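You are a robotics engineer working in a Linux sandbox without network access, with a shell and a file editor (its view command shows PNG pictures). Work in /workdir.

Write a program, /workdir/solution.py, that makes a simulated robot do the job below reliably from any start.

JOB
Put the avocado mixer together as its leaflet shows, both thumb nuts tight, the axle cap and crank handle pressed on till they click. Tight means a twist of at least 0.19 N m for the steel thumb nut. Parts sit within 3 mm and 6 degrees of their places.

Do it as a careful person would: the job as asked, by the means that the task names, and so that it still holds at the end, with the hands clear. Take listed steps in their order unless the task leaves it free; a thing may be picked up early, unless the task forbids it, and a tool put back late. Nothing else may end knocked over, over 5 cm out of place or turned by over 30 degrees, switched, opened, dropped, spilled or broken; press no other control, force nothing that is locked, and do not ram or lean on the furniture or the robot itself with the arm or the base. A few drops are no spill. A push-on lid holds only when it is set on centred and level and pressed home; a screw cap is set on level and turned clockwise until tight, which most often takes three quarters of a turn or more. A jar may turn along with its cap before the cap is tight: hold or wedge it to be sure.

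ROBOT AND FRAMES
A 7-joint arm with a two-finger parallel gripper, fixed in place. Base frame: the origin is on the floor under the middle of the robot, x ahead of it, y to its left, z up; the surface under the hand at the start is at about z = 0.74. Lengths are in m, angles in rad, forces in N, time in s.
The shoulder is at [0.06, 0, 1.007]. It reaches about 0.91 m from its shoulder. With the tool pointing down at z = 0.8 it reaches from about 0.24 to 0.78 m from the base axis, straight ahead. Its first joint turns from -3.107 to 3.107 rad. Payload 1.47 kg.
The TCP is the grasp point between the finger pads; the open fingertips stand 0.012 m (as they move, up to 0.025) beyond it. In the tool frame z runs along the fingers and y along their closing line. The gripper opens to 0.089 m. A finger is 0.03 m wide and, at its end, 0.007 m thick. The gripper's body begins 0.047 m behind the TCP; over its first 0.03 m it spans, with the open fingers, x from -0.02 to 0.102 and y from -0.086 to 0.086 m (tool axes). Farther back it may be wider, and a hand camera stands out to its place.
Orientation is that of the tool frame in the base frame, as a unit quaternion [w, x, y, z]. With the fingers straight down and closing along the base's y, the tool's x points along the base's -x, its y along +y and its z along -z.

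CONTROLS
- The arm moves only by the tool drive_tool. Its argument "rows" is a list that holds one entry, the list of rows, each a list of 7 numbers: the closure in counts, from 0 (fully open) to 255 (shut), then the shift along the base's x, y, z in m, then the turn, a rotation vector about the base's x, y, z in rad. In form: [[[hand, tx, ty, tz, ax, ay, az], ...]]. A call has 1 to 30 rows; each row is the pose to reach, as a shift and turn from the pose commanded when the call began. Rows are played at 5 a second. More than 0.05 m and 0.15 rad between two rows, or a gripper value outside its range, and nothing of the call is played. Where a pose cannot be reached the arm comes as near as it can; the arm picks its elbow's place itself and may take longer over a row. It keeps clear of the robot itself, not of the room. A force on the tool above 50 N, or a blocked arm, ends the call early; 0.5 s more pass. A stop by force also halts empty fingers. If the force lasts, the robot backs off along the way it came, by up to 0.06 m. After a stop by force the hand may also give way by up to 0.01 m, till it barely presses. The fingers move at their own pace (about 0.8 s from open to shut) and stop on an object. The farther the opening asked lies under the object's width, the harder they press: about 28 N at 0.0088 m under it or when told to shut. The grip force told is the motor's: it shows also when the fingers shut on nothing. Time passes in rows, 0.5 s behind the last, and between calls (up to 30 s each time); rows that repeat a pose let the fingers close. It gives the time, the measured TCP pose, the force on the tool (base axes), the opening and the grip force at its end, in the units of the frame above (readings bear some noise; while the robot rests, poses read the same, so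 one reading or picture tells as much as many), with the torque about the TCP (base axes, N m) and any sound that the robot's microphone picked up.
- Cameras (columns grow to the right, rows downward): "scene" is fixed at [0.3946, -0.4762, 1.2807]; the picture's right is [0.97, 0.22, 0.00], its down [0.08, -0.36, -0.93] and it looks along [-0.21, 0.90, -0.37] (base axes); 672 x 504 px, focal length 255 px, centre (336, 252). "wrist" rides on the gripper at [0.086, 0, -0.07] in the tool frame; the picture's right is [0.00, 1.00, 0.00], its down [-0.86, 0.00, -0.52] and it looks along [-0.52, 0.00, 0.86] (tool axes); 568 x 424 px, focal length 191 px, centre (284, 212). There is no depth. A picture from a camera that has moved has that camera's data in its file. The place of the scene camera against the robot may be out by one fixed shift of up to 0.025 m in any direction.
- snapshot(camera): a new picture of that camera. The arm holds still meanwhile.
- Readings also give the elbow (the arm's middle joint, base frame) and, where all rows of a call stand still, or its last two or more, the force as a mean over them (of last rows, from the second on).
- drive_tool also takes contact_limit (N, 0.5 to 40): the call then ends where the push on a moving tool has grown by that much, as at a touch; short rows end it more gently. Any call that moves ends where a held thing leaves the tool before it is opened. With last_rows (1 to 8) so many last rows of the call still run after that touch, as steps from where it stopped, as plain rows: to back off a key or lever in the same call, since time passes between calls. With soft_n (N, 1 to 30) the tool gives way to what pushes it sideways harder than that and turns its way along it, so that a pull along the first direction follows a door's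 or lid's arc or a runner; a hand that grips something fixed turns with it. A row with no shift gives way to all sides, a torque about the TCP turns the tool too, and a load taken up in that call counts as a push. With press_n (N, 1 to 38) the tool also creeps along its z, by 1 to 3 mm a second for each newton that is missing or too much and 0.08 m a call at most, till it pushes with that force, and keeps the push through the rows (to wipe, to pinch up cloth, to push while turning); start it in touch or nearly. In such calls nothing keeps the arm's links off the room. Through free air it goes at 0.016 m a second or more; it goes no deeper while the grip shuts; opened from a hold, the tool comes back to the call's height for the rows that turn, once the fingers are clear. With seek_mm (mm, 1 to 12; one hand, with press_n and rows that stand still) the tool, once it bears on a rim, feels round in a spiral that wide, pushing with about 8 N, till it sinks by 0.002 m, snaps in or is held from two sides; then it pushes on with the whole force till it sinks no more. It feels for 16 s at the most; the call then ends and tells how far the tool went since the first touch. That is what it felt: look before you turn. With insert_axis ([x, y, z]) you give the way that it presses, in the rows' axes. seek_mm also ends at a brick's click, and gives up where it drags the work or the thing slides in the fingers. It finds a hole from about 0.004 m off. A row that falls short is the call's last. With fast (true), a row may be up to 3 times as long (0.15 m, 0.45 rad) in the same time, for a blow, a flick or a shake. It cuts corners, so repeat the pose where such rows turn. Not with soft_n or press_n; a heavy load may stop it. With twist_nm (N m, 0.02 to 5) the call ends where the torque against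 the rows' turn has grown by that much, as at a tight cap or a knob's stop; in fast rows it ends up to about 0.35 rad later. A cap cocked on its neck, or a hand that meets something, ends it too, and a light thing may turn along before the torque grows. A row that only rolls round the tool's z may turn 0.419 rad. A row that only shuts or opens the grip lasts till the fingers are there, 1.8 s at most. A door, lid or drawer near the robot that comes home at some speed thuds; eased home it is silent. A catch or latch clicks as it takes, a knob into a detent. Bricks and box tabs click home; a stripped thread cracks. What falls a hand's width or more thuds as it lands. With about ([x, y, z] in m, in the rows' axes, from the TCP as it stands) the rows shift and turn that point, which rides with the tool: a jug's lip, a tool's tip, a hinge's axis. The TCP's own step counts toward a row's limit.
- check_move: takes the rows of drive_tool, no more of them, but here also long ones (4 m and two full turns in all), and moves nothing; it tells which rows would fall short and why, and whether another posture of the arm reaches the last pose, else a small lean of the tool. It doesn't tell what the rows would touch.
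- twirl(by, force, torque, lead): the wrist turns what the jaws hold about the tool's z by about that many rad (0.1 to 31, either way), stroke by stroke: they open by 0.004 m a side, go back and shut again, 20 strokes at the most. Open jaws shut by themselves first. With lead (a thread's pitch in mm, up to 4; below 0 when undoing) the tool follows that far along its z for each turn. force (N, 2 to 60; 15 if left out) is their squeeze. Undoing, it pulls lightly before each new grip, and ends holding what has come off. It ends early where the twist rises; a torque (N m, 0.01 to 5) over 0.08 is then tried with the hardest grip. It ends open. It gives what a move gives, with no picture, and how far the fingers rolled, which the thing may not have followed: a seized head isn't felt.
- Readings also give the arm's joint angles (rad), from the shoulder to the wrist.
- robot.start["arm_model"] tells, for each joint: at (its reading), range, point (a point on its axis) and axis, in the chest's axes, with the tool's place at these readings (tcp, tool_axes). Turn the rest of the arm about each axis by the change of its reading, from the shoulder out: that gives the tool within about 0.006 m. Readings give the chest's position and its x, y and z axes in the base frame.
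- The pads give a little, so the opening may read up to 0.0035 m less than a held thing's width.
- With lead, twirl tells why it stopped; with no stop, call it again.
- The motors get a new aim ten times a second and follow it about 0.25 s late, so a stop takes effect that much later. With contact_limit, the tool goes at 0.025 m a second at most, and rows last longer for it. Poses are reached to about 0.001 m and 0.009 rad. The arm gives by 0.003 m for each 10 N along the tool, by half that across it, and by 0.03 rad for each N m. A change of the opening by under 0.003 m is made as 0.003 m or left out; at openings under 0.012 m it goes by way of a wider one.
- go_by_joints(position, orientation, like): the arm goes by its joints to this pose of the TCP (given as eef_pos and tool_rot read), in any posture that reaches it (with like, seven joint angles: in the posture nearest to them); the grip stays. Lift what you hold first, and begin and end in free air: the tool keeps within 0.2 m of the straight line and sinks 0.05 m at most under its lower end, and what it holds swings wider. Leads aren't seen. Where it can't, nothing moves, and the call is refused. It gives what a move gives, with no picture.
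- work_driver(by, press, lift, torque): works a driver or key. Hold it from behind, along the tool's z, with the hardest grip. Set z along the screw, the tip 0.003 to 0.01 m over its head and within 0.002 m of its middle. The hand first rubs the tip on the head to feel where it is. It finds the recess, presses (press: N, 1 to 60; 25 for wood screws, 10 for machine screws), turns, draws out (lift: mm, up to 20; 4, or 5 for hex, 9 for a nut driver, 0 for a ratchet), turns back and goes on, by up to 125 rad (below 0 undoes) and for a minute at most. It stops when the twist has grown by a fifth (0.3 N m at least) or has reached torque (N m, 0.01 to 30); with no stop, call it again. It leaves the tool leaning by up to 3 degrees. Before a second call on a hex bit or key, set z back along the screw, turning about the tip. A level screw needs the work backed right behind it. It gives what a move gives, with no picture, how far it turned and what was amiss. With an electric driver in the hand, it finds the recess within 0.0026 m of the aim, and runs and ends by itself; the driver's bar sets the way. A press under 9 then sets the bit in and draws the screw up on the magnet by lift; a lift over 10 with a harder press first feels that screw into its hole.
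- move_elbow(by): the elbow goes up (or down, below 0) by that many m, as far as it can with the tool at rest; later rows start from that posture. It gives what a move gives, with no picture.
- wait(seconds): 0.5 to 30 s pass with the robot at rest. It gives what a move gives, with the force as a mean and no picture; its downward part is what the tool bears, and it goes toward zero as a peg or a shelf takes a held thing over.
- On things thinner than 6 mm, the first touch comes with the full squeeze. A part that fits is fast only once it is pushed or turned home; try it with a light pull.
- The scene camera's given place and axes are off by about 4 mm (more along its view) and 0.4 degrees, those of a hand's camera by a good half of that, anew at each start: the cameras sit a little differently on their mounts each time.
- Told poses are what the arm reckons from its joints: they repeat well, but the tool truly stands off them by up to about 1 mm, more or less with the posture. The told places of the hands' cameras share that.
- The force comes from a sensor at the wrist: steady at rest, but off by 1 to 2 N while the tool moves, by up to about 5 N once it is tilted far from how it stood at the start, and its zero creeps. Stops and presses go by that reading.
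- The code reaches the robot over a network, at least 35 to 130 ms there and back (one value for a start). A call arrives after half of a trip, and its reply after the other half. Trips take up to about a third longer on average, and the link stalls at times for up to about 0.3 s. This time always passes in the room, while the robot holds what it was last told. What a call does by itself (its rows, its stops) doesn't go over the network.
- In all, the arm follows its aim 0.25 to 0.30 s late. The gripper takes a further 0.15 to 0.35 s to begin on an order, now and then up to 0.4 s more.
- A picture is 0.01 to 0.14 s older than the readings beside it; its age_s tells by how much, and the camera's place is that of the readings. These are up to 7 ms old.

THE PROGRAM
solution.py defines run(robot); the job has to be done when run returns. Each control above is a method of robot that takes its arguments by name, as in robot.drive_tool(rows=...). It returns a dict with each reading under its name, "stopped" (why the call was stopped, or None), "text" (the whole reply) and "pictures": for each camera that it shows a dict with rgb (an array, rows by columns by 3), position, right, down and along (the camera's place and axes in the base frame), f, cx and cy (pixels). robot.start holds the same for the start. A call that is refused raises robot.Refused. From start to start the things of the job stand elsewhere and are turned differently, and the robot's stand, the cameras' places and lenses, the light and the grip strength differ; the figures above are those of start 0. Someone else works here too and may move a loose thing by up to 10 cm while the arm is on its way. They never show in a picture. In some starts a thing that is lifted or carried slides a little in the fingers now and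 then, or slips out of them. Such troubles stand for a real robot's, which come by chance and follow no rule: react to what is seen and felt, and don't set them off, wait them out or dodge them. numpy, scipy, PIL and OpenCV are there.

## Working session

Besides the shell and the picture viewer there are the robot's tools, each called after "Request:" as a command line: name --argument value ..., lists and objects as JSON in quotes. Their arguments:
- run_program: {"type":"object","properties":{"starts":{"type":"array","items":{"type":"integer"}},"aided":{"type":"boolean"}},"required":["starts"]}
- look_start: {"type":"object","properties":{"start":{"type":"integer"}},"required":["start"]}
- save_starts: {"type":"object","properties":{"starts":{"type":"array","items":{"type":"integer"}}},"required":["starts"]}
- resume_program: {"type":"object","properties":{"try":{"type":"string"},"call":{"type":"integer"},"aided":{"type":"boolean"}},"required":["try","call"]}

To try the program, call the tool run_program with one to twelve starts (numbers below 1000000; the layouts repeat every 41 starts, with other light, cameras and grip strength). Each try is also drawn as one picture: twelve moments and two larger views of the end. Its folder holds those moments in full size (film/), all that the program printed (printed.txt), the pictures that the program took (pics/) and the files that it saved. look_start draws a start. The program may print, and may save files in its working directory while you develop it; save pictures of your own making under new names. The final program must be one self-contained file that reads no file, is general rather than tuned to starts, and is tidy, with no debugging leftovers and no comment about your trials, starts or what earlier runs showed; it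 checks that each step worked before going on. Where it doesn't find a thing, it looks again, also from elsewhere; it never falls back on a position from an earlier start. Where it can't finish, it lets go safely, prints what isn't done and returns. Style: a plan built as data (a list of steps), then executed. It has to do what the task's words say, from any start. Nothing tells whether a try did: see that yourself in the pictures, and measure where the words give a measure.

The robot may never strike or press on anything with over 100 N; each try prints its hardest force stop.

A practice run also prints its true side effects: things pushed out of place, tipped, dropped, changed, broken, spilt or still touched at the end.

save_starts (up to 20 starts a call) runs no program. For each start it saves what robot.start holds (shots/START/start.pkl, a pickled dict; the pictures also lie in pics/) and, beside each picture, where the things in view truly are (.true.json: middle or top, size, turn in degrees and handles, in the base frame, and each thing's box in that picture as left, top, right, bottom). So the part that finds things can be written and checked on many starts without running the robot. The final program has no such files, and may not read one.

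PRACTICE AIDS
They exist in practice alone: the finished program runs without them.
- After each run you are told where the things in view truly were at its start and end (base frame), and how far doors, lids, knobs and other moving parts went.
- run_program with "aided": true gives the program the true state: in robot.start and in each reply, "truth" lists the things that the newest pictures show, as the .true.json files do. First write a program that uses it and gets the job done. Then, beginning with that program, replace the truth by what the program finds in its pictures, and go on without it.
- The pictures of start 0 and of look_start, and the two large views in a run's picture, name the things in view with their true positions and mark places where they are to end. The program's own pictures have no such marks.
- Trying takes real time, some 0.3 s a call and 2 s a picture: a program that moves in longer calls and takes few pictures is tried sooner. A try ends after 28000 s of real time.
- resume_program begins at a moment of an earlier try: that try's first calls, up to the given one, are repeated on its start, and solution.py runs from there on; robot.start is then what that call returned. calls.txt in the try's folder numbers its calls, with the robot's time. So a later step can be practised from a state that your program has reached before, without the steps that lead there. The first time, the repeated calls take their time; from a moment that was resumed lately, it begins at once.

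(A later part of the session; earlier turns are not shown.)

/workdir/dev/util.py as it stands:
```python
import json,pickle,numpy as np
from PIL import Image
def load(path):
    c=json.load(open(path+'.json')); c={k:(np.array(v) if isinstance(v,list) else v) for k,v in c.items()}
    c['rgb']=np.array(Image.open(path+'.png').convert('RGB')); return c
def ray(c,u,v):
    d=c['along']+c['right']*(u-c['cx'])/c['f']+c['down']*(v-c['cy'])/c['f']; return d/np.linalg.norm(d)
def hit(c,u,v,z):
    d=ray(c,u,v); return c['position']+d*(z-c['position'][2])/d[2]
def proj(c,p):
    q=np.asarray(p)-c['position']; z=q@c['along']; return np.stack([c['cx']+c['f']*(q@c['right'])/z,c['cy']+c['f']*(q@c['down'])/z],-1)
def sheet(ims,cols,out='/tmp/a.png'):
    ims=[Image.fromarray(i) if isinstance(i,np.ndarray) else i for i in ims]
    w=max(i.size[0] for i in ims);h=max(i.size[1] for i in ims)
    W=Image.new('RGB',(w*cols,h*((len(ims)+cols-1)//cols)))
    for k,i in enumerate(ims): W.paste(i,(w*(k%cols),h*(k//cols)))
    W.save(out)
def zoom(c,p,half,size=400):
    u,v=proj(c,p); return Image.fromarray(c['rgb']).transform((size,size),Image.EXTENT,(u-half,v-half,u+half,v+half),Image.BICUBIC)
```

```bash
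cd /workdir/dev; cat src/10_base.py src/20_shapes.py src/25_parts.py
```

```text
"""Assembles the avocado mixer as its leaflet shows, guided by the hand camera and the wrist's force sensor."""
import itertools
from dataclasses import dataclass, field

import cv2
import numpy as np
from scipy import ndimage
from scipy.optimize import least_squares
from scipy.spatial.transform import Rotation

MM = 0.001
DEG = np.pi / 180
TABLE = 0.74
SHOULDER = np.array([0.06, 0.0, 1.007])
EX, EY, UP = np.eye(3)


# ---------------------------------------------------------------- geometry

def turn(vector):
    return cv2.Rodrigues(np.asarray(vector, float))[0]


def turn_vector(matrix):
    return Rotation.from_matrix(matrix).as_rotvec()


def unit(vector):
    return vector / max(np.linalg.norm(vector), 1e-12)


def wrap(angle, period=2 * np.pi):
    return (angle + period / 2) % period - period / 2


def heading(angle):
    return np.array([np.cos(angle), np.sin(angle), 0.0])


def bearing(vector):
    return float(np.arctan2(vector[1], vector[0]))


def azimuth(point):
    return bearing(point - SHOULDER)


def radius(point):
    return float(np.hypot(*(point - SHOULDER)[:2]))


def flat(vector):
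    return np.array([vector[0], vector[1], 0.0])


def at_height(point, z):
    return np.array([point[0], point[1], z])


def turn_between(a, b):
    """The smallest rotation that takes direction a to direction b."""
    axis = np.cross(a, b)
    if np.linalg.norm(axis) < 1e-9:
        axis = np.cross(a, EX if abs(a[0]) < 0.9 else EY) * 1e-9
    return turn(unit(axis) * np.arctan2(np.linalg.norm(axis), a @ b))


class Pose:
    """A place p and an orientation R."""

    def __init__(self, p=(0, 0, 0), R=None):
        self.p = np.array(p, float)
        self.R = np.eye(3) if R is None else np.array(R, float)

    def __matmul__(self, other):
        return Pose(self.p + self.R @ other.p, self.R @ other.R)

    def __call__(self, points):
        return np.asarray(points, float) @ self.R.T + self.p

    def inverse(self):
        return Pose(-self.p @ self.R, self.R.T)

    def shifted(self, shift):
        return Pose(self.p + shift, self.R)

    def turned(self, vector, pivot=None):
        rotation = turn(vector)
        pivot = self.p if pivot is None else pivot
        return Pose(pivot + rotation @ (self.p - pivot), rotation @ self.R)

    def towards(self, other, share):
        return Pose(self.p + share * (other.p - self.p), turn(share * turn_vector(other.R @ self.R.T)) @ self.R)

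    def angle_to(self, other):
        return float(np.linalg.norm(turn_vector(other.R @ self.R.T)))

    @property
    def axis(self):
        return self.R[:, 2]

    @property
    def yaw(self):
        return bearing(self.R[:, 0])

    @property
    def tilt(self):
        return float(np.arccos(np.clip(self.R[2, 2], -1, 1)))


def upright(point, yaw=0.0):
    return Pose(point, turn(UP * yaw))


def pointing_down(point, yaw, pitch=0.0):
    """A tool pose with the camera's side towards yaw; a positive pitch raises the camera."""
    side = heading(yaw)
    return Pose(point, np.array([side, np.cross(-UP, side), -UP]).T @ turn(EY * pitch))


# ---------------------------------------------------------------- shapes (sizes in mm)

def circle(r, z, x=0.0, count=24):
    angles = np.arange(count) * 2 * np.pi / count
    return np.stack([x + r * np.cos(angles), r * np.sin(angles), np.full(count, z)], 1) * MM


def hexagon(across_flats, z, phase=0.0):
    return circle(across_flats / np.sqrt(3), z, count=6) @ turn(UP * phase).T


def rectangle(x0, x1, y0, y1, z):
    return np.array([[x0, y0, z], [x1, y0, z], [x1, y1, z], [x0, y1, z]]) * MM


@dataclass
class Block:
    """A convex solid between two rings of corners. Edges count with their weight in a fit."""
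    low: np.ndarray
    high: np.ndarray
    weight: float = 1.0

    def __post_init__(self):
        self.round = len(self.low) > 8
        normals = np.cross(np.roll(self.low, -1, 0) - self.low, self.high - self.low)
        normals /= np.linalg.norm(normals, axis=1, keepdims=True)
        self.normals = np.vstack([normals, -UP, UP])
        self.offsets = np.r_[(normals * self.low).sum(1), -self.low[0, 2], self.high[0, 2]]

    def hides(self, points, eye, margin):
        """Whether the block, grown by margin, lies between each point and the eye."""
        depth = self.offsets + margin - points @ self.normals.T
        rate = (eye - points) @ self.normals.T
        with np.errstate(divide="ignore", invalid="ignore"):
            crossing = depth / rate
        enter = np.where(rate < 0, crossing, 0.0).max(1).clip(0)
        leave = np.where(rate > 0, crossing, 1.0).min(1).clip(None, 1)
        return enter < leave

    def distance(self, points):
        """About how far each point lies outside the block."""
        return (points @ self.normals.T - self.offsets).max(1)

    def contour(self, eye):
        """The lines where a round block's wall turns away from the eye."""
        (a, ra), (b, rb) = [(ring.mean(0), np.linalg.norm(ring[0] - ring.mean(0))) for ring in (self.low, self.high)]
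        ratio = (ra + (rb - ra) * (eye[2] - a[2]) / (b[2] - a[2])) / max(np.hypot(*(eye - a)[:2]), 1e-6)
        if abs(ratio) >= 1:
            return []
        sides = [heading(bearing(eye - a) + sign * np.arccos(ratio)) for sign in (1, -1)]
        return [(a + ra * side, b + rb * side) for side in sides]


def lathe(*profile, x=0.0, weight=1.0):
    """Round blocks along a profile of (radius, height) points."""
    return [Block(circle(*a, x), circle(*b, x), weight) for a, b in zip(profile, profile[1:]) if b[1] > a[1]]


def box(x0, x1, y0, y1, z0, z1, weight=1.0):
    return [Block(rectangle(x0, x1, y0, y1, z0), rectangle(x0, x1, y0, y1, z1), weight)]


def hex_bar(across_flats, z0, z1, top=None, phase=0.0):
    return [Block(hexagon(across_flats, z0, phase), hexagon(top or across_flats, z1, phase))]


def along_line(a, b, spacing):
    count = max(2, round(np.linalg.norm(b - a) / spacing))
    shares = (np.arange(count)[:, None] + 0.5) / count
    return a + shares * (b - a), np.tile(unit(b - a), (count, 1))


def along_ring(ring, spacing):
    if len(ring) <= 8:
        sides = [along_line(a, b, spacing) for a, b in zip(ring, np.roll(ring, -1, 0))]
        return tuple(np.vstack(column) for column in zip(*sides))
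    centre = ring.mean(0)
    r = np.linalg.norm(ring[0] - centre)
    spokes = circle(1000, 0, count=max(16, round(2 * np.pi * r / spacing)))
    return centre + r * spokes, np.cross(UP, spokes)


class Shape:
    """A part as convex blocks, and the rims of its holes."""

    def __init__(self, blocks, rims=(), spacing=1.5):
        self.blocks, self.rims, self.spacing = blocks, list(rims), spacing * MM
        rings = [(rim, 1.5) for rim in rims]
        for block in blocks:
            for ring in (block.low, block.high):
                if not any(ring.shape == known.shape and np.allclose(ring, known) for known, _ in rings):
                    rings.append((ring, block.weight))
        self.lines = [(*along_ring(ring, self.spacing), weight) for ring, weight in rings]
        self.lines += [(*along_line(a, b, self.spacing), block.weight)
                       for block in blocks if not block.round for a, b in zip(block.low, block.high)]
        self.corners = np.vstack([ring for block in blocks for ring in (block.low, block.high)])
        self.height = self.corners[:, 2].max()
        self.middle = (self.corners.min(0) + self.corners.max(0)) / 2
        self.size = np.linalg.norm(self.corners - self.middle, axis=1).max()

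    def hides(self, points, eye, margin):
        return np.any([block.hides(points, eye, margin) for block in self.blocks], 0)

    def distance(self, points):
        return np.min([block.distance(points) for block in self.blocks], 0)

    def edges(self, eye):
        """Points, tangents and weights of the edges that the eye sees, all in the part's frame."""
        lines = self.lines + [(*along_line(a, b, self.spacing), block.weight)
                              for block in self.blocks if block.round for a, b in block.contour(eye)]
        points, tangents = (np.vstack([line[i] for line in lines]) for i in (0, 1))
        weights = np.concatenate([np.full(len(line[0]), line[2]) for line in lines])
        seen = (weights > 0) & ~self.hides(points, eye, -0.15 * MM)
        return points[seen], tangents[seen], weights[seen]




# ---------------------------------------------------------------- the parts (sizes in mm, origin under the middle)

POST = 100
ROUND, HEX, HALF, FULL = 0.0, 60 * DEG, 180 * DEG, 360 * DEG


@dataclass
class Grip:
    """Where the pads meet a part: the point between them, their distance, and the stretch of z that they may cover.
    closings lists the directions (deg) in which they may close; a round part takes any."""
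    centre: tuple
    width: float
    floor: float
    closings: tuple = ()


@dataclass(eq=False)
class Part:
    """period is the turn after which the part looks the same; rests lists the (roll, pitch) in deg at which it can lie."""
    name: str
    colour: str
    shape: Shape
    period: float
    grips: list
    rests: tuple = ((0, 0),)
    pose: Pose = None


def stand_shape():
    posts = [lathe((7, 14.4), (7, 112), (4, 112), (4, 180), (2.8, 182), x=x, weight=0.5) for x in (-POST, POST)]
    return Shape(box(-115.3, 115.3, -59.5, 59.5, 0, 14.4) + posts[0] + posts[1], [circle(39.3, 14.4)], 3)


def bar_shape(half_width, height, holes):
    return Shape(box(-114, 114, -half_width, half_width, 0, height), [circle(r, height, x) for x, r in holes], 2)


def bored(blocks, outline, size):
    """A shape with a hole through it along z."""
    return Shape(blocks, [outline(size, 0), outline(size, blocks[-1].high[0, 2] / MM)], 1)


def wheel(r, z0, z1):
    return lathe((r, z0), (r, z1), weight=0.3)


def leaning(*pitches):
    return tuple((0, pitch) for pitch in pitches)


def make_parts():
    sides, flats = (90, 270), tuple(range(0, 360, 60))
    bowl = Shape(lathe((39, 0), (56, 38), (58, 76)), [circle(55.1, 76)], 3)
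    paddle = Shape(lathe((8.2, 0), (8.2, 58), (4.8, 58), (4.8, 116)) + box(-46, 46, -2.6, 2.6, 46, 50.5)
                   + hex_bar(8.66, 116, 137, phase=30 * DEG) + hex_bar(8.66, 137, 140, 5.5, 30 * DEG))
    guard = Shape(lathe((13, 0), (13, 23)), [circle(6.1, 23), circle(6.1, 0), circle(60, 8)])
    deck = bar_shape(22, 12, [(-POST, 4.4), (0, 8.3), (32, 4.2), (64, 4.2), (POST, 4.4)])
    plate = bar_shape(17, 6, [(-POST, 4.4), (32, 4.6), (64, 5.5), (POST, 4.4)])
    bushing = bored(lathe((8, 0), (8, 10), (11, 10), (11, 18)), circle, 5.1)
    short_axle = Shape(lathe((3, 0), (4, 1), (4, 52), (3, 53)), [], 1)
    crank_axle = Shape(lathe((4, 0), (4, 10)) + hex_bar(8.66, 10, 80, phase=30 * DEG) + lathe((3, 80), (3, 90), (2.2, 91)), [], 1)
    small = bored(wheel(10.3, 0, 8) + lathe((8, 8), (8, 21)), hexagon, 9.1)
    double = bored(lathe((8, 0), (8, 8)) + wheel(22.3, 8, 16) + wheel(10.3, 16, 26) + lathe((8, 26), (8, 36.5)), circle, 4.1)
    drive = bored(lathe((8, 0), (8, 18)) + wheel(22.3, 18, 26) + lathe((8, 26), (8, 36.5)), hexagon, 9.1)
    sleeve = bored(lathe((8.5, 0), (8.5, 38)), circle, 5.06)
    nut = bored(lathe((8.9, 0), (8.9, 4.5), (13, 4.5), (13, 13.3)), circle, 4.1)
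    crank = Shape(lathe((10, 0), (10, 26)) + box(5, 61.4, -7.4, 7.4, 18.5, 25.3)
                  + lathe((3.9, 25.3), (3.9, 40.5), (2.9, 42), x=52, weight=0.5), [hexagon(9, 26), hexagon(9, 0)], 1)
    handle = Shape(lathe((9.9, 0), (12.8, 34), (8.7, 40)), [circle(4.1, 0)], 1)
    cap = Shape(lathe((9, 0), (9, 12.7), (7.15, 15.4)), [circle(3.1, 0)], 1)
    parts = [
        Part("stand", "green", stand_shape(), HALF, []),
        Part("gear deck", "green", deck, FULL, [Grip((0, 0, 7), 44, 2, sides)]),
        Part("top plate", "steel", plate, FULL, [Grip((0, 0, 3), 34, -2, sides)]),
        Part("bowl", "cream", bowl, ROUND, [Grip((56.2, 0, 68), 3, 54, (0, 180))]),
        Part("splash guard", "green", guard, ROUND, [Grip((0, 0, 16), 26, 10)]),
        Part("axle block", "wood", Shape(box(-42, 42, -18, 18, 0, 15), spacing=2), HALF, []),
        Part("paddle", "steel", paddle, HALF, [Grip((0, 0, 127), 8.66, 114, flats)], ((0, 0), (92, 0))),
        Part("double gear", "yellow", double, ROUND, [Grip((0, 0, 32), 16, 27.5)], leaning(0, 31, 50, 123, 180)),
        Part("drive gear", "blue", drive, HEX, [Grip((0, 0, 32), 16, 27.5)], leaning(0, 30, 53, 143, 180)),
        Part("crank arm", "black", crank, FULL, [Grip((0, 0, 17), 20, 8, sides)], ((0, 19), (0, 0), (90, 0), (-90, 0), (180, -17))),
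        Part("small gear", "red", small, HEX, [Grip((0, 0, 16), 16, 10)], leaning(0, 95, 180)),
        Part("bushing", "yellow", bushing, ROUND, [Grip((0, 0, 14), 22, 11.5)], leaning(0, 85, 180)),
        Part("handle", "brown", handle, ROUND, [Grip((0, 0, 32), 25.6, 22)], leaning(0, 85, 180)),
        Part("cap", "red", cap, ROUND, [Grip((0, 0, 8), 18, 2.5)], leaning(0, 90, 180)),
        Part("first sleeve", "black", sleeve, ROUND, [Grip((0, 0, 33), 17, 28)], leaning(0, 90)),
        Part("second sleeve", "black", sleeve, ROUND, [Grip((0, 0, 33), 17, 28)], leaning(0, 90)),
        Part("first nut", "steel", nut, ROUND, [Grip((0, 0, 9), 26, 2.5)], leaning(0, 90, 180)),
        Part("second nut", "steel", nut, ROUND, [Grip((0, 0, 9), 26, 2.5)], leaning(0, 90, 180)),
        Part("crank axle", "steel", crank_axle, HEX, [Grip((0, 0, 71), 8.66, 60, flats)], leaning(0, 90)),
        Part("short axle", "steel", short_axle, ROUND, [Grip((0, 0, 44), 8, 33)], leaning(0, 90)),
    ]
    return {part.name: part for part in parts}
```

```bash
cd /workdir/dev; cat src/30_vision.py src/35_finder.py tf.py
```

```text
# ---------------------------------------------------------------- pictures and fitting

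def ramp(values, none, full):
    return np.clip((values - none) / (full - none), 0, 1)


def colour_maps(rgb):
    """How much each pixel looks like each of the colours that matter, with the blue table as the standard."""
    r, g, b = np.log(rgb + 6).transpose(2, 0, 1)
    x, y, light = r - g, b - g, np.maximum(np.maximum(r, g), b)
    bluish = (x - y < -0.28) & (x - y > -0.7) & (y > 0.1) & (b > np.log(80))
    if bluish.mean() > 0.02:
        x, y = x - np.median(x[bluish]) - 0.2, y - np.median(y[bluish]) + 0.27
    light = light - (np.median(light[bluish]) if bluish.mean() > 0.02 else np.log(160))
    warm = x - y
    green = ramp(x, -0.08, -0.18) * ramp(y, 0.12, 0.03)
    plain = ramp(warm, -0.34, -0.22) * (1 - green)
    maps = {
        "table": ramp(warm, -0.22, -0.32) * ramp(warm, -0.78, -0.66) * ramp(light, -0.85, -0.6) * ramp(y, 0.06, 0.14),
        "green": green,
        "blue": ramp(warm, -0.62, -0.8),
        "yellow": ramp(y, -0.2, -0.4) * ramp(x, -0.15, -0.05) * ramp(x, 0.5, 0.35),
        "red": ramp(x, 0.2, 0.45) * ramp(y, -0.3, -0.1),
        "brown": ramp(x, 0.03, 0.15) * ramp(x, 0.9, 0.6) * ramp(y, -0.45, -0.3) * ramp(light, 0.05, -0.15),
        "black": ramp(light, -0.35, -0.65) * ramp(np.abs(warm + 0.15), 0.45, 0.3),
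        "steel": plain * ramp(warm, 0.15, 0.06) * ramp(light, -0.7, -0.45),
        "cream": plain * ramp(warm, 0.45, 0.3) * ramp(light, -0.5, -0.25),
        "wood": ramp(warm, -0.02, 0.1) * ramp(warm, 0.75, 0.55) * ramp(light, -0.6, -0.35) * (1 - green),
    }
    return {name: (255 * share).astype(np.uint8) for name, share in maps.items()}


class View:
    """A picture with its camera's pose (x right, y down, z ahead) and the things that may hide others in it."""

    def __init__(self, picture, correction=Pose(), screens=()):
        self.told = Pose(picture["position"], np.array([picture[key] for key in ("right", "down", "along")]).T)
        self.told.R = Rotation.from_matrix(self.told.R).as_matrix()
        self.pose = self.told @ correction
        self.f = picture["f"]
        self.centre = np.array([picture["cx"], picture["cy"]]) - 0.5
        self.rgb = np.asarray(picture["rgb"])[..., :3].astype(np.float32)
        self.smooth = cv2.GaussianBlur(self.rgb, (0, 0), 0.6)
        self.colours = colour_maps(self.smooth)
        self.clear = np.ones(self.rgb.shape[:2], np.uint8)
        for shape, pose in screens:
            for block in shape.blocks:
                outline = self.pixels(pose(np.vstack([block.low, block.high]))).clip(-5000, 5000)
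                cv2.fillConvexPoly(self.clear, cv2.convexHull(outline.astype(np.int32)), 0)
        self.clear[[0, -1]] = self.clear[:, [0, -1]] = 0

    def pixels(self, points):
        local = (points - self.pose.p) @ self.pose.R
        return self.centre + self.f * local[..., :2] / np.maximum(local[..., 2:], 1e-3)

    def rays(self, pixels):
        slopes = (np.asarray(pixels, float) - self.centre) / self.f
        return np.concatenate([slopes, np.ones_like(slopes[..., :1])], -1) @ self.pose.R.T

    def on_level(self, pixels, z):
        rays = self.rays(pixels)
        return self.pose.p + rays * (z - self.pose.p[2]) / np.minimum(rays[..., 2:], -1e-6)

    def within(self, pixels, border=2):
        return np.all((pixels > border) & (pixels < np.array(self.rgb.shape[1::-1]) - 1 - border), -1)

    def sample(self, pixels, image=None):
        image = self.smooth if image is None else image
        rows = np.asarray(pixels, np.float32).reshape(len(pixels), -1, 2)
        values = cv2.remap(image, rows, None, cv2.INTER_LINEAR, borderMode=cv2.BORDER_REPLICATE)
        return values.reshape(pixels.shape[:-1] + image.shape[2:])

    def open_to(self, points, others=()):
        """Whether each point lies in the picture with nothing known in front of it."""
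        seen = self.sample(self.pixels(points), self.clear) > 0
        for shape, pose in others:
            back = pose.inverse()
            seen &= ~shape.hides(back(points), back(self.pose.p), 0.3 * MM)
        return seen

    def edges(self, shape, pose, others=()):
        """A shape's visible edge points (its own frame), their normals in the picture and their weights."""
        points, tangents, weights = shape.edges(pose.inverse()(self.pose.p))
        if not len(points):
            return points, points[:, :2], weights
        world = pose(points)
        steps = self.pixels(world + 0.1 * MM * tangents @ pose.R.T) - self.pixels(world)
        lengths = np.linalg.norm(steps, axis=1)
        weights = weights * np.minimum(1, lengths * shape.spacing / (0.1 * MM) / 1.5)
        seen = self.open_to(world, others) & (lengths > 1e-3)
        return points[seen], (steps[seen] / lengths[seen, None])[:, ::-1] * (1, -1), weights[seen]

    def contrast(self, pixels, normals):
        """How clearly an edge with these normals passes through these pixels, from 0 to 1."""
        along = normals[..., ::-1] * (1, -1)
        across, lengthwise = (np.linalg.norm(self.sample(pixels + step) - self.sample(pixels - step), axis=-1)
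                              for step in (0.8 * normals, 0.8 * along))
        strength = np.maximum(across - lengthwise, 0)
        return strength / (strength + 18)

    def nearest_edges(self, pixels, normals, reach):
        """The distance along each normal to the likeliest edge, and how much it can be trusted."""
        offsets = np.arange(-reach - 1, reach + 1.01, 0.5)
        line = pixels[:, None] + offsets[:, None] * normals[:, None]
        along = 0.8 * (normals[:, ::-1] * (1, -1))[:, None]
        profile = (self.sample(line) + self.sample(line + along) + self.sample(line - along)) / 3
        slope = np.linalg.norm(profile[:, 2:] - profile[:, :-2], axis=-1)
        before, middle, after = slope[:, :-2], slope[:, 1:-1], slope[:, 2:]
        worth = np.sqrt(middle) * np.exp(-0.5 * (offsets[2:-2] / (0.7 * reach)) ** 2)
        best = np.argmax(np.where((middle >= before) & (middle > after), worth, 0), 1)
        before, middle, after = (row[np.arange(len(best)), best] for row in (before, middle, after))
        peak = (middle >= before) & (middle > after)
        fine = 0.25 * (before - after) / np.minimum(before - 2 * middle + after, -1e-6)
        return offsets[2:-2][best] + fine.clip(-0.25, 0.25), peak * middle ** 2 / (middle ** 2 + 12 ** 2)


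def agreement(shape, pose, views, others=(), shifts=None):
    """How well a shape's edges lie on those of the pictures, for the pose or for each shift of it."""
    moves = np.zeros((1, 3)) if shifts is None else shifts
    total, count = np.zeros(len(moves)), 1e-9
    for view in views:
        points, normals, weights = view.edges(shape, pose, others)
        if len(points):
            total += view.contrast(view.pixels(pose(points) + moves[:, None]), normals) @ weights
            count += weights.sum()
    return total[0] / count if shifts is None else total / count


def pulls(view, shape, pose, others, reach):
    """For each visible edge point: its place, the pixels it gains per metre, the pixels it lacks, and its weight."""
    points, normals, weights = view.edges(shape, pose, others)
    world = pose(points)
    if not len(points):
        return world, world, weights, weights
    pixels = view.pixels(world)
    gaps, trust = view.nearest_edges(pixels, normals, reach)
    rates = np.stack([((view.pixels(world + 1e-5 * e) - pixels) * normals).sum(1) / 1e-5 for e in np.eye(3)], 1)
    return world, rates, gaps, trust * weights


def robust_step(equations, gone, reach):
    """The step that closes the gaps, held back towards the first guess and heedless of strays."""
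    rows, gaps, trust = (np.concatenate(column) for column in zip(*equations))
    step = np.zeros(len(gone))
    for _ in range(4):
        weights = trust / (1 + ((gaps - rows @ step) / (0.35 * reach)) ** 2)
        step = np.linalg.solve(rows.T * weights @ rows + np.eye(len(gone)), rows.T @ (weights * gaps) - gone)
    return step


def refine(shape, pose, views, spread, others=(), pivot=None, axes=np.eye(3), reaches=(4, 3, 2, 1.5, 1.5)):
    """Pulls a pose onto the pictures' edges. spread: how far it may shift along (mm) and turn about (deg) the axes."""
    pivot = shape.middle if pivot is None else pivot
    basis = np.kron(np.eye(2), axes) * spread * np.repeat([MM, DEG], 3)
    gone = np.zeros(6)
    for reach in reaches:
        centre = pose(pivot)
        equations = []
        for view in views:
            world, rates, gaps, trust = pulls(view, shape, pose, others, reach)
            equations.append((np.hstack([rates, np.cross(world - centre, rates)]) @ basis, gaps, trust))
        step = robust_step(equations, gone, reach)
        gone += step
        move = basis @ step
        pose = pose.turned(move[3:], centre).shifted(move[:3])
    return pose


def calibrate(shape, pose, views):
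    """The camera's offset from its told place, and the pose of a shape that lies flat on the table."""
    spread = np.array([2.5 * MM] * 3 + [0.004] * 3 + [5 * MM, 5 * MM, 2 * DEG])
    gone = np.zeros(9)
    for reach in (5, 4, 3, 3, 2, 2, 1.5, 1.5):
        equations = []
        for view in views:
            world, rates, gaps, trust = pulls(view, shape, pose, (), reach)
            camera = [-rates @ view.pose.R, -np.cross(world - view.pose.p, rates) @ view.pose.R]
            rows = np.hstack([*camera, rates[:, :2], np.cross(world - pose.p, rates)[:, 2:]])
            equations.append((rows * spread, gaps, trust))
        step = robust_step(equations, gone, reach)
        gone += step
        move, total = step * spread, gone * spread
        pose = pose.turned(UP * move[8]).shifted(flat(move[6:8]))
        correction = Pose(total[:3], turn(total[3:6]))
        for view in views:
            view.pose = view.told @ correction
    return correction, pose


def grid(reach, step, first=EX, second=EY):
    """Shifts on a square grid within a circle."""
    ticks = np.arange(-int(reach / step), int(reach / step) + 1) * step
    a, b = (part.ravel() for part in np.meshgrid(ticks, ticks))
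    inside = np.hypot(a, b) <= reach + 1e-9
    return a[inside, None] * first + b[inside, None] * second


def slide(shape, poses, views, shifts, others=()):
    """The best of these poses under all these shifts."""
    scores = np.array([agreement(shape, pose, views, others, shifts) for pose in poses])
    i, j = np.unravel_index(np.argmax(scores), scores.shape)
    return poses[i].shifted(shifts[j])




# ---------------------------------------------------------------- finding parts

def colour_share(views, colour, points):
    """How much the views that see each point show that colour there, the nearer ones counting for more."""
    total, count = np.zeros(points.shape[:-1], np.float32), np.full(points.shape[:-1], 1e-9, np.float32)
    for view in views:
        pixels = view.pixels(points)
        weight = view.sample(pixels, view.clear) / np.square(points - view.pose.p).sum(-1)
        total += weight * view.sample(pixels, view.colours[colour]) / 255
        count += weight
    return total / count


def probes(shape, rotation, step):
    """For a shape that lies so turned on the level zero: its pose, points inside it and points just beside it."""
    corners = shape.corners @ rotation.T
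    low, high = corners.min(0), corners.max(0)
    ticks = [np.arange(low[i] - 3 * step, high[i] + 3 * step, step / 2) for i in (0, 1)]
    levels = low[2] + np.arange(1, max(2, round((high[2] - low[2]) / step) + 1)) * step - step / 2
    lattice = np.stack(np.meshgrid(*ticks, levels, indexing="ij"), -1)
    distance = shape.distance(lattice.reshape(-1, 3) @ rotation).reshape(lattice.shape[:-1])
    beside = (distance > 0.8 * step) & (distance < 2.2 * step) & (distance.min(2, keepdims=True) > 0.8 * step)
    inside = lattice[distance < max(-0.3 * step, distance.min() / 2)]
    anchor = at_height(inside[np.argmin(np.linalg.norm(inside - np.median(inside, 0), axis=1))], low[2])
    chance = np.random.default_rng(0)
    return Pose(-anchor, rotation), *(chance.permutation(points)[:90] - anchor for points in (inside, lattice[beside]))


def guesses(part, views, centre, reach, bases, step, allowed=None):
    """Rough poses of a part within reach of a point, the likeliest first, by where the views show its colour."""
    layouts = [probes(part.shape, turn(EY * pitch * DEG) @ turn(EX * roll * DEG), step) for roll, pitch in part.rests]
    everything = np.vstack([points for _, *both in layouts for points in both])
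    margin = int(np.hypot(*everything[:, :2].T).max() / step) + 2
    side = 2 * (int(reach / step) + margin) + 1
    offsets = (np.stack(np.meshgrid(np.arange(side), np.arange(side), [0], indexing="ij"), -1)[:, :, 0] - side // 2) * step
    places = at_height(centre, min(bases)) + offsets * (1, 1, 0)
    depth = int((everything[:, 2].max() + max(bases) - min(bases)) / step) + 2
    volume = np.stack([colour_share(views, part.colour, places + UP * (k + 0.5) * step) for k in range(depth)])
    searched = np.hypot(offsets[..., 0], offsets[..., 1]) <= reach
    if allowed:
        searched &= allowed(places)
    found = []
    for (rest, inside, beside), base in itertools.product(layouts, bases):
        lift = round((base - min(bases)) / step)
        axial = inside[np.argmin(np.hypot(*inside[:, :2].T))]
        cells = np.flatnonzero(searched & (volume[lift + int(axial[2] / step)] > 0.25))
        if not len(cells):
            continue
        span = FULL if 0.1 < rest.tilt < 3 or part.period > HEX else 1e-3
        for yaw in np.arange(0, span, min(15 * DEG, 1.5 * step / part.shape.size)):
            shares = []
            for points in (inside, beside):
                i, j, k = np.round(points @ turn(UP * yaw).T / step - (0, 0, 0.5)).astype(int).T
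                shares.append(volume.ravel()[cells[:, None] + ((k + lift) * side + i) * side + j].mean(1))
            scores = shares[0] - shares[1]
            for _ in range(4):
                best = np.argmax(scores)
                spots = places.reshape(-1, 3)[cells]
                found.append((float(scores[best]), upright(at_height(spots[best], base), yaw) @ rest))
                scores[np.linalg.norm(spots - spots[best], axis=1) < 0.02] = -1
    return sorted(found, key=lambda entry: -entry[0])


def alike(part, a, b, distance, angle):
    """Whether two poses of a part are about the same, its symmetry aside."""
    between = a.inverse() @ b
    return (np.linalg.norm(a(part.shape.middle) - b(part.shape.middle)) < distance and between.tilt < angle
            and (part.period <= HEX or abs(wrap(between.yaw, part.period)) < angle))


def distinct(part, ranked, count):
    kept = []
    for score, pose in ranked:
        if len(kept) == count or score < 0.4 * ranked[0][0]:
            break
        if not any(alike(part, pose, other, 0.5 * part.shape.size, 25 * DEG) for _, other in kept):
            kept.append((score, pose))
    return kept


def best_views(views, point, count):
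    seeing = [view for view in views if view.open_to(point[None])[0]]
    return sorted(seeing, key=lambda view: np.linalg.norm(view.pose.p - point))[:count]
from util import *
import glob,cv2,sys,time
exec(''.join(open(f).read() for f in sorted(glob.glob('src/*.py'))))
from dimfit import overlay
MOUNT=Pose((.086,0,-.07),Rotation.from_matrix(np.array([[0,1,0],[-.857,0,-.515],[-.515,0,.857]]).T).as_matrix())
def views(run,op=.0888):
    V=[]
    for f in sorted(glob.glob(f'../runs/{run}/pics/*wrist.png')):
        p=load(f[:-4]); t=View(p).told@MOUNT.inverse(); V.append(View(p,Pose(),[(hand_shape(op),t)]))
    return V
TN={'stand':'mixer stand','bowl':'mixer bowl','paddle':'mashing paddle','bushing':'brass bushing','first sleeve':'spacer sleeve','second sleeve':'spacer sleeve','first nut':'steel thumb nut','second nut':'steel thumb nut','cap':'axle cap','handle':'crank handle'}
def centre(part,pose):
    c=pose(part.shape.corners); return (c.min(0)+c.max(0))/2
if __name__=='__main__':
  for s in map(int,sys.argv[1:]):
    T=pickle.load(open(f'../runs/009_start{s}/truth.pkl','rb')); V=views(f'009_start{s}'); P=make_parts()
    for part in P.values():
        if 'second' in part.name: continue
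        t0=time.time(); step=np.clip(part.shape.size/12,.003,.006) if 'axle' not in part.name and part.name!='paddle' else .003
        G=distinct(part,guesses(part,V,SHOULDER+.45*heading(55*DEG),.6,(TABLE,TABLE+.012),step),8)
        tr=[np.array(t['centre']) for t in T if t['name']==TN.get(part.name,part.name)]
        print(s,part.name.ljust(13),'%.1fs'%(time.time()-t0),' '.join('%.2f%s'%(sc,'*%d'%(po.tilt/DEG) if any(np.linalg.norm((centre(part,po)-c)[:2])<.012 for c in tr) else '') for sc,po in G),'' if tr else 'no truth')
```

```bash
cd /workdir/dev; cat src/40_arm.py src/45_relief.py t_mech.py
```

```text
# ---------------------------------------------------------------- the arm

class Trouble(Exception):
    """Something did not go as planned; the step may be tried again."""


FULL_OPENING = 88.8 * MM
ARM_REACH = 0.640
WRIST_RANGE = 2.7


def fingertip(opening):
    """How far the fingertips stand beyond the TCP."""
    return np.sqrt(0.054 ** 2 - (opening / 2 - 0.009) ** 2) - 0.0286


def hand_shape(opening):
    """The fingers and the gripper's body in the tool frame."""
    half, tip = opening / 2 / MM, fingertip(opening) / MM
    blocks = box(-28, 28, -53, 53, -155, -47)
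    for side in (1, -1):
        for thickness, z0, z1 in ((7, tip - 15, tip), (15, tip - 50, tip - 15), (46, tip - 85, tip - 42)):
            blocks += box(-15.5, 15.5, *sorted((side * half, side * (half + thickness))), z0, z1)
    return Shape(blocks, spacing=6)


def lean_of(tool):
    """The rotation that leans a tool from straight down, and its yaw before that."""
    lean = turn_between(-UP, tool.axis)
    return lean, bearing(lean.T @ tool.R[:, 0])


def wrist_turn(tool):
    return wrap(lean_of(tool)[1] - azimuth(tool.p))


def wrist_centre(tool):
    return tool.p - 0.247 * tool.axis - 0.076 * lean_of(tool)[0] @ heading(azimuth(tool.p))


def reachable(tool):
    return 0.17 < np.linalg.norm(wrist_centre(tool) - SHOULDER) < ARM_REACH and abs(wrist_turn(tool)) < WRIST_RANGE


class Arm:
    """Drives the tool to absolute poses and keeps track of the pose last commanded."""

    def __init__(self, robot):
        self.robot = robot
        self.closure = 0
        self.read(robot.start)
        self.aim = self.here

    def read(self, reply):
        w, x, y, z = reply["tool_rot"]
        self.reply = reply
        self.here = Pose(reply["eef_pos"], Rotation.from_quat([x, y, z, w]).as_matrix())
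        self.opening = reply["gripper_width"]
        self.force = np.array(reply.get("mean force", reply["wrist_force"]))
        return reply

    def play(self, poses, **options):
        """Plays poses as rows. Returns whether all of them were reached."""
        for first in range(0, len(poses), 30):
            chunk, start = poses[first:first + 30], self.aim
            rows = [[self.closure, *map(float, pose.p - start.p), *map(float, turn_vector(pose.R @ start.R.T))]
                    for pose in chunk]
            reply = self.read(self.robot.drive_tool(rows=[rows], **options))
            if reply["stopped"] or "short by" in reply["text"]:
                self.aim = self.stopped_at([start, *chunk]) if "row's line" in str(reply["stopped"]) else self.here
                return False
            self.aim = chunk[-1]
            if "press_n" in options or "soft_n" in options:
                self.aim = self.here
        return True

    def stopped_at(self, path):
        nearest = []
        for a, b in zip(path, path[1:]):
            way = np.r_[b.p - a.p, 0.05 * turn_vector(b.R @ a.R.T)]
            gone = np.r_[self.here.p - a.p, 0.05 * turn_vector(self.here.R @ a.R.T)]
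            share = np.clip(gone @ way / max(way @ way, 1e-12), 0, 1)
            nearest.append((np.linalg.norm(gone - share * way), a.towards(b, share)))
        return min(nearest, key=lambda entry: entry[0])[1]

    def line(self, goal, step=0.045, swing=0.14, start=None):
        start = start or self.aim
        count = int(max(1, np.ceil(np.linalg.norm(goal.p - start.p) / step), np.ceil(start.angle_to(goal) / swing)))
        return [start.towards(goal, (i + 1) / count) for i in range(count)]

    def arc(self, start, goal):
        """Poses round the shoulder that keep the last joint within its range."""
        def polar(tool):
            return np.r_[azimuth(tool.p), radius(tool.p), tool.p[2], wrist_turn(tool),
                         turn_vector(lean_of(tool)[0]) @ turn(UP * azimuth(tool.p))]

        a, b = polar(start), polar(goal)
        change = np.abs(b - a)
        count = int(max(1, np.ceil(np.linalg.norm(change[:3] * (max(a[1], b[1]), 1, 1)) / 0.046),
                        np.ceil((change[0] + change[3] + 1.5 * np.linalg.norm(change[4:])) / 0.14)))
        poses = []
        for az, r, z, roll, *lean in np.linspace(a, b, count + 1)[1:]:
            level = pointing_down(at_height(SHOULDER + r * heading(az), z), az + roll)
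            poses.append(level.turned(turn(UP * az) @ lean))
        return poses

    def move(self, goal, step=0.045):
        """A move through free air."""
        self.follow(self.line(goal, step))

    def follow(self, poses):
        if not self.play(poses) and (self.reply["stopped"] or np.linalg.norm(self.here.p - poses[-1].p) > 4 * MM
                                     or self.here.angle_to(poses[-1]) > 0.05):
            raise Trouble(f"the arm did not get there ({self.reply['stopped'] or 'out of reach'})")
        slack = np.linalg.norm(self.here.p - self.aim.p) > 2 * MM or self.here.angle_to(self.aim) > 0.015
        self.aim = self.aim.towards(self.here, 0.7 if slack else 0.12)

    def travel(self, goal, height):
        """Up to a safe height, round to the goal and down to it."""
        height = max(height, min(self.aim.p[2], goal.p[2]))
        start, end = (self.overhead(pose, height) for pose in (self.aim, goal))
        poses = self.rise(self.aim, start) + self.arc(start, end)
        self.follow(poses + self.rise(goal, end)[-2::-1] + [goal])

    def rise(self, low, high):
        if high.p[2] - low.p[2] < 1e-4:
            return []
        knee = low.shifted(UP * (high.p[2] - low.p[2]) * (1 if np.allclose(low.p[:2], high.p[:2]) else 0.4))
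        while not reachable(knee) and knee.p[2] > low.p[2] + 0.01:
            knee = knee.shifted(-0.01 * UP)
        return self.line(knee, start=low) + self.line(high, start=knee)

    @staticmethod
    def overhead(tool, height):
        """The pose at that height over the tool's, drawn in as far as the reach asks."""
        pose = Pose(at_height(tool.p, max(height, tool.p[2])), tool.R)
        while np.linalg.norm(wrist_centre(pose) - SHOULDER) > ARM_REACH and pose.p[2] > tool.p[2] and radius(pose.p) > 0.4:
            pose = pose.shifted(-0.005 * heading(azimuth(pose.p)))
        return pose

    def touch(self, goal, force, step=0.005):
        """Goes towards the goal until the push grows by that force. Returns whether it got there."""
        return self.play(self.line(goal, step, swing=0.05), contact_limit=force)

    def set_opening(self, opening):
        self.closure = int(np.clip(round((89.5 * MM - opening) / (0.353 * MM)), 0, 255))
        self.play([self.aim])

    def rest(self, seconds=0.5):
        self.read(self.robot.wait(seconds=seconds))
        return self.force

    def raise_elbow(self):
        if abs(self.reply["joint angles"][2]) > 0.5:
            try:
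                self.read(self.robot.move_elbow(by=0.2))
            except self.robot.Refused:
                pass




# ---------------------------------------------------------------- room for the hand

CELL = 2 * MM
CELLS = 1000
CORNER = np.array([-0.94, -1.0])


def cells_of(points):
    return ((points[..., :2] - CORNER) / CELL).clip(0, CELLS - 1).astype(np.int32)


def disc(r):
    return cv2.getStructuringElement(cv2.MORPH_ELLIPSE, (2 * r + 1, 2 * r + 1))


def box_skin(x0, x1, y0, y1, z0, z1, spacing):
    """Points all over a box's faces."""
    ticks = [np.linspace(a, b, int(np.ceil(abs(b - a) / spacing)) + 1) for a, b in ((x0, x1), (y0, y1), (z0, z1))]
    points = np.stack(np.meshgrid(*ticks), -1).reshape(-1, 3)
    return points[((points == (x0, y0, z0)) | (points == (x1, y1, z1))).any(1)] * MM


BODY_SKIN = np.vstack([box_skin(-29, 29, -54, 54, -120, -47, 9), box_skin(28, 112, -17, 17, -112, -64, 9),
                       box_skin(-60, -28, -22, 22, -130, -83, 11), box_skin(-40, 40, -40, 40, -290, -120, 16)])


def finger_skin(opening):
    half, tip = opening / 2 / MM, fingertip(opening) / MM
    sections = ((0, 7, tip - 15, tip, 3.8), (0, 15, tip - 50, tip - 15, 5), (0, 32, tip - 62, tip - 45, 8),
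                (0, 48, tip - 88, tip - 62, 8))
    return np.vstack([box_skin(-15, 15, side * (half + a), side * (half + b), z0, z1, spacing)
                      for side in (1, -1) for a, b, z0, z1, spacing in sections])


def hand_skin(*openings):
    return np.vstack([BODY_SKIN, *map(finger_skin, openings)])


class Relief:
    """The heights of all that stands on the table, as they are and grown sideways by two margins."""

    def __init__(self, things, ground=None):
        heights = np.full((CELLS, CELLS), TABLE, np.float32) if ground is None else ground.copy()
        tops = [pose(np.vstack([block.low, block.high])) for shape, pose in things for block in shape.blocks]
        known = np.zeros_like(heights)
        for corners in sorted(tops, key=lambda points: points[:, 2].max()):
            cv2.fillConvexPoly(known, cv2.convexHull(cells_of(corners)[:, ::-1]), float(corners[:, 2].max()))
        self.exact = np.maximum(heights, known)
        self.near = cv2.dilate(self.exact, disc(3))
        self.wide = cv2.dilate(self.near, disc(6))

    @staticmethod
    def depth(layer, points):
        """How far the deepest of the points lies under a layer's top."""
        return float((layer[tuple(cells_of(points).T)] - points[:, 2]).max())

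    def crowding(self, points):
        """Zero for points in the clear, about one for points close to something, more than ten where they hit it."""
        return (10 * np.clip(self.depth(self.exact, points) / MM, 0, 5) + np.clip(self.depth(self.near, points) / (4 * MM), 0, 2)
                + np.clip(self.depth(self.wide, points) / (20 * MM), 0, 1))
import pickle,base64
STATE=None
def f3(v): return '['+' '.join('%.2f'%x for x in v)+']'
class T:
    def __init__(s,robot):
        s.robot=robot; s.arm=Arm(robot); s.parts=make_parts(); s.corr=Pose(); s.k=0; s.done=['stand']
    def shoot(s):
        return View(s.robot.snapshot(camera='wrist')['pictures']['wrist'],s.corr,[(hand_shape(s.arm.opening),s.arm.here)])
    def things(s,*skip): return [(p.shape,p.pose) for p in s.parts.values() if p.pose and p not in skip]
    def near(s,part): return [(p.shape,p.pose) for p in s.parts.values() if p.pose and p is not part and p.name not in('splash guard','bowl') and np.linalg.norm(p.pose.p-part.pose.p)<.15]
    def go(s,goal,skin=None,skip=()):
        rel=Relief(s.things(*skip)); skin=hand_skin(s.arm.opening) if skin is None else skin
        h=max(p.p[2]+rel.depth(rel.wide,p(skin))+.02 for p in [s.arm.aim]+s.arm.arc(s.arm.aim,goal))
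        s.arm.travel(goal,max(h,.88)); s.arm.raise_elbow()
    def views(s,point,dist,yaw=None):
        V=[]; yaw=azimuth(point) if yaw is None else yaw
        rel=Relief(s.things())
        for off,dy in((.085,-.6),(.03,.6)):
            g=pointing_down(point-off*heading(yaw+dy)+UP*(dist-.07),yaw+dy)
            g=g.shifted(UP*max(0,rel.depth(rel.wide,g(hand_skin(s.arm.opening)))+.015))
            while not reachable(g): g=g.shifted(-.005*heading(azimuth(g.p)))
            s.go(g); V.append(s.shoot())
        return V
    def fit(s,part,V,spread,reaches=(5,4,3,2,1.5,1.5)):
        old=part.pose; part.pose=refine(part.shape,old,V,spread,s.near(part),reaches=reaches)
        st=s.parts['stand'].pose.inverse()
        print('  fit',part.name,'moved',f3((part.pose.p-old.p)/MM),'in stand',f3(st(part.pose.p)/MM),'top',f3(st(part.pose(UP*part.shape.height))/MM),'yaw %.1f tilt %.1f score %.2f'%((st@part.pose).yaw/DEG,part.pose.tilt/DEG,agreement(part.shape,part.pose,V,s.near(part))))
    def log(s,tag):
        a=s.arm; print('   ',tag,'t=%.0f'%a.reply['time_s'],'dz=%.2f'%((a.here.p[2]-s.goal.p[2])/MM),'dxy',f3((a.here.p-s.goal.p)[:2]/MM),'F',f3(a.force),'T',a.reply['ft_torque'],'w=%.1f'%(a.opening/MM),str(a.reply['stopped'])[:60] if a.reply['stopped'] else '',a.reply.get('sound',''))
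    def pick(s,part,seat):
        a=s.arm; g=part.grips[0]
        V=s.views(part.pose(UP*part.shape.height),.125)
        if part.period==HEX or part.name=='paddle':
            P=[part.pose.turned(part.pose.axis*d*DEG) for d in (range(-30,30,6) if part.period==HEX else (0,))]
        else: P=[part.pose]
        part.pose=slide(part.shape,P,V,grid(.004,.0007),s.near(part))
        t=10 if part.name in('crank arm','handle') else 1 if 'axle' in part.name or part.name=='paddle' else .2
        s.fit(part,V,(3,3,1,t,t,10 if part.period else .01))
        rel=Relief(s.things(part)); op=g.width*MM+.012; sk=hand_skin(op,g.width*MM); best=[]
        for c in g.closings or range(0,360,15):
          for spin in (range(0,360,15) if part.name=='bowl' else (0,)):
            H=upright((0,0,0),spin*DEG)@pointing_down(np.array([g.centre[0]*MM,0,g.floor*MM+fingertip(g.width*MM)]),(c-90)*DEG)
            pk=part.pose@H
            if not reachable(pk): continue
            c1=rel.crowding(pk(sk))+.1*abs(wrist_turn(pk))+max(0,radius(pk.p)-.6)*10
            for y in np.arange(0,FULL-.01,part.period or 15*DEG):
                pl=seat@upright((0,0,0),y)@H
                if reachable(pl): best.append((c1+rel.crowding(pl(hand_skin(g.width*MM+.007)))+.1*abs(wrist_turn(pl)),H,y))
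        cost,H,y=min(best,key=lambda b:b[0]); s.goal=pk=part.pose@H
        print('  cost %.2f'%cost,'place cam yaw %.0f'%(lean_of(upright((0,0,0),y)@H)[1]/DEG))
        a.closure=int((89.5-op/MM)/.353); a.opening=op
        s.go(pk.shifted(-pk.axis*(part.shape.height-g.floor*MM+.008)),skip=(part,))
        a.touch(pk,5); s.log('down'); a.set_opening(0); s.log('shut')
        held=a.here.inverse()@part.pose; held=held.shifted(-EY*held(np.array(g.centre)*MM)[1]) if part.name!='bowl' else held
        a.touch(a.aim.shifted(UP*.025),15); s.log('lift')
        return held,seat@upright((0,0,0),y)
    def step(s,name,at,yaw,entry):
        print(name); a=s.arm; part=s.parts[name]; stand=s.parts['stand']
        seat=stand.pose@upright(np.array(at)*MM,yaw*DEG)
        if name=='small gear': seat=upright(seat.p,s.parts['paddle'].pose.yaw+30*DEG)
        if name in('drive gear',): seat=upright(seat.p,s.parts['crank axle'].pose.yaw+30*DEG)
        if name=='crank arm': seat=upright(seat.p,seat.yaw+wrap(s.parts['crank axle'].pose.yaw+30*DEG-seat.yaw,HEX))
        peg={'splash guard':'paddle','bushing':'paddle','small gear':'paddle','double gear':'short axle','drive gear':'crank axle','crank arm':'crank axle','cap':'crank axle'}.get(name)
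        aim=flat(s.parts[peg].pose(UP*s.parts[peg].shape.height)-seat.p) if peg else np.zeros(3)
        held,seat=s.pick(part,seat)
        s.goal=seat@held.inverse()
        s.go(s.goal.shifted(aim+UP*(entry+8)*MM),np.vstack([hand_skin(a.opening),held(part.shape.corners)]),(part,))
        v=s.shoot(); p=refine(part.shape,a.here@held,[v],(1,.5,.5,.5,2,.5),axes=a.here.R,pivot=np.array(part.grips[0].centre)*MM); h2=a.here.inverse()@p
        print('  in hand',f3((h2.p-held.p)/MM),f3(turn_vector(h2.R@held.R.T)/DEG),'score %.2f'%agreement(part.shape,p,[v]),'aim',f3(aim/MM))
        s.log('hover'); part.pose=seat
        ok=a.touch(s.goal.shifted(aim+UP*(entry-3)*MM),5,.003); s.log('enter')
        if not ok and a.here.p[2]-s.goal.p[2]>3*MM:
            a.rest(); s.log('rest')
            a.play([a.aim]*5,press_n=12,seek_mm=4); s.log('seek'); print(a.reply['text'][:420])
        if 'nut' in name: return False
        a.touch(a.aim.shifted(flat(-aim)+UP*(s.goal.p[2]-.006-a.aim.p[2])),7); s.log('seat'); a.rest(); s.log('rest')
        if a.here.p[2]-s.goal.p[2]>2*MM:
            a.play([a.aim]*5,press_n=15,seek_mm=2); s.log('seek2'); print(a.reply['text'][:420])
        a.set_opening(max(.014,part.grips[0].width*MM+.007)); s.log('open')
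        a.move(a.aim.shifted(UP*.03))
        s.done.append(name); s.check(); return True
    def check(s):
        stand=s.parts['stand']; V=s.views(stand.pose((.03,0,.15)),.15); old=stand.pose
        s.fit(stand,V,(2,2,.5,.01,.01,1),(3,2,1.5))
        for n in s.done[1:]:
            p=s.parts[n]; p.pose=stand.pose@old.inverse()@p.pose
            if n in('paddle','short axle','crank axle','gear deck') or n==s.done[-1]: s.fit(p,V,(1,1,2,1,1,10 if p.period else .01))
STEPS=[('bowl',(0,0,10.4),0,4),('paddle',(0,0,14),0,18),('splash guard',(0,0,81),0,73),('gear deck',(0,0,112),0,70),('bushing',(0,0,114),0,40),
('short axle',(32,0,114),0,10),('crank axle',(64,0,114),30,10),('small gear',(0,0,132),0,22),('double gear',(32,0,124),0,43),('drive gear',(64,0,124),0,81),
('first sleeve',(-100,0,124),0,58),('second sleeve',(100,0,124),0,58),('top plate',(0,0,162),0,43),('first nut',(-100,0,168),0,14)]
def run(robot):
    s=T(robot); a=s.arm
    for n,p,y in [('stand',(.415,.445,.74),-59),('gear deck',(.331,.338,.755),-46),('top plate',(.277,.287,.755),-46),('bushing',(.477,.007,.74),0),('first nut',(.549,.071,.74),0),('second nut',(.667,.169,.74),0),('first sleeve',(.568,.172,.74),0),('second sleeve',(.452,.055,.74),0),('cap',(.249,.202,.74),0),('bowl',(.3,.689,.74),0),('splash guard',(.546,.288,.74),0),('drive gear',(.352,.108,.74),41),('double gear',(.164,.292,.74),0),('small gear',(.175,.646,.74),175),('short axle',(.444,.193,.746),0),('crank axle',(.462,.149,.746),-69),('paddle',(.108,.57,.75),-39)]:
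        s.parts[n].pose=upright(p,y*DEG)
    s.parts['crank arm'].pose=Pose((-.013,.535,.743),turn(UP*(-127)*DEG)@turn(EY*19*DEG))
    st=s.parts['stand']; V=[]
    for roll in (-135,-45,45,135):
        s.go(pointing_down(at_height(st.pose.p,.99),azimuth(st.pose.p)+roll*DEG)); V.append(s.shoot())
    s.corr,st.pose=calibrate(st.shape,st.pose,V); print('cal',f3(s.corr.p/MM),f3(turn_vector(s.corr.R)/MM),st.pose.p,st.pose.yaw/DEG)
    for k,x in enumerate(STEPS):
        pickle.dump((s.corr.p,s.corr.R,{n:(p.pose.p,p.pose.R) for n,p in s.parts.items() if p.pose},a.reply['time_s']),open(f'state{k}.pkl','wb'))
        if not s.step(*x): break
```

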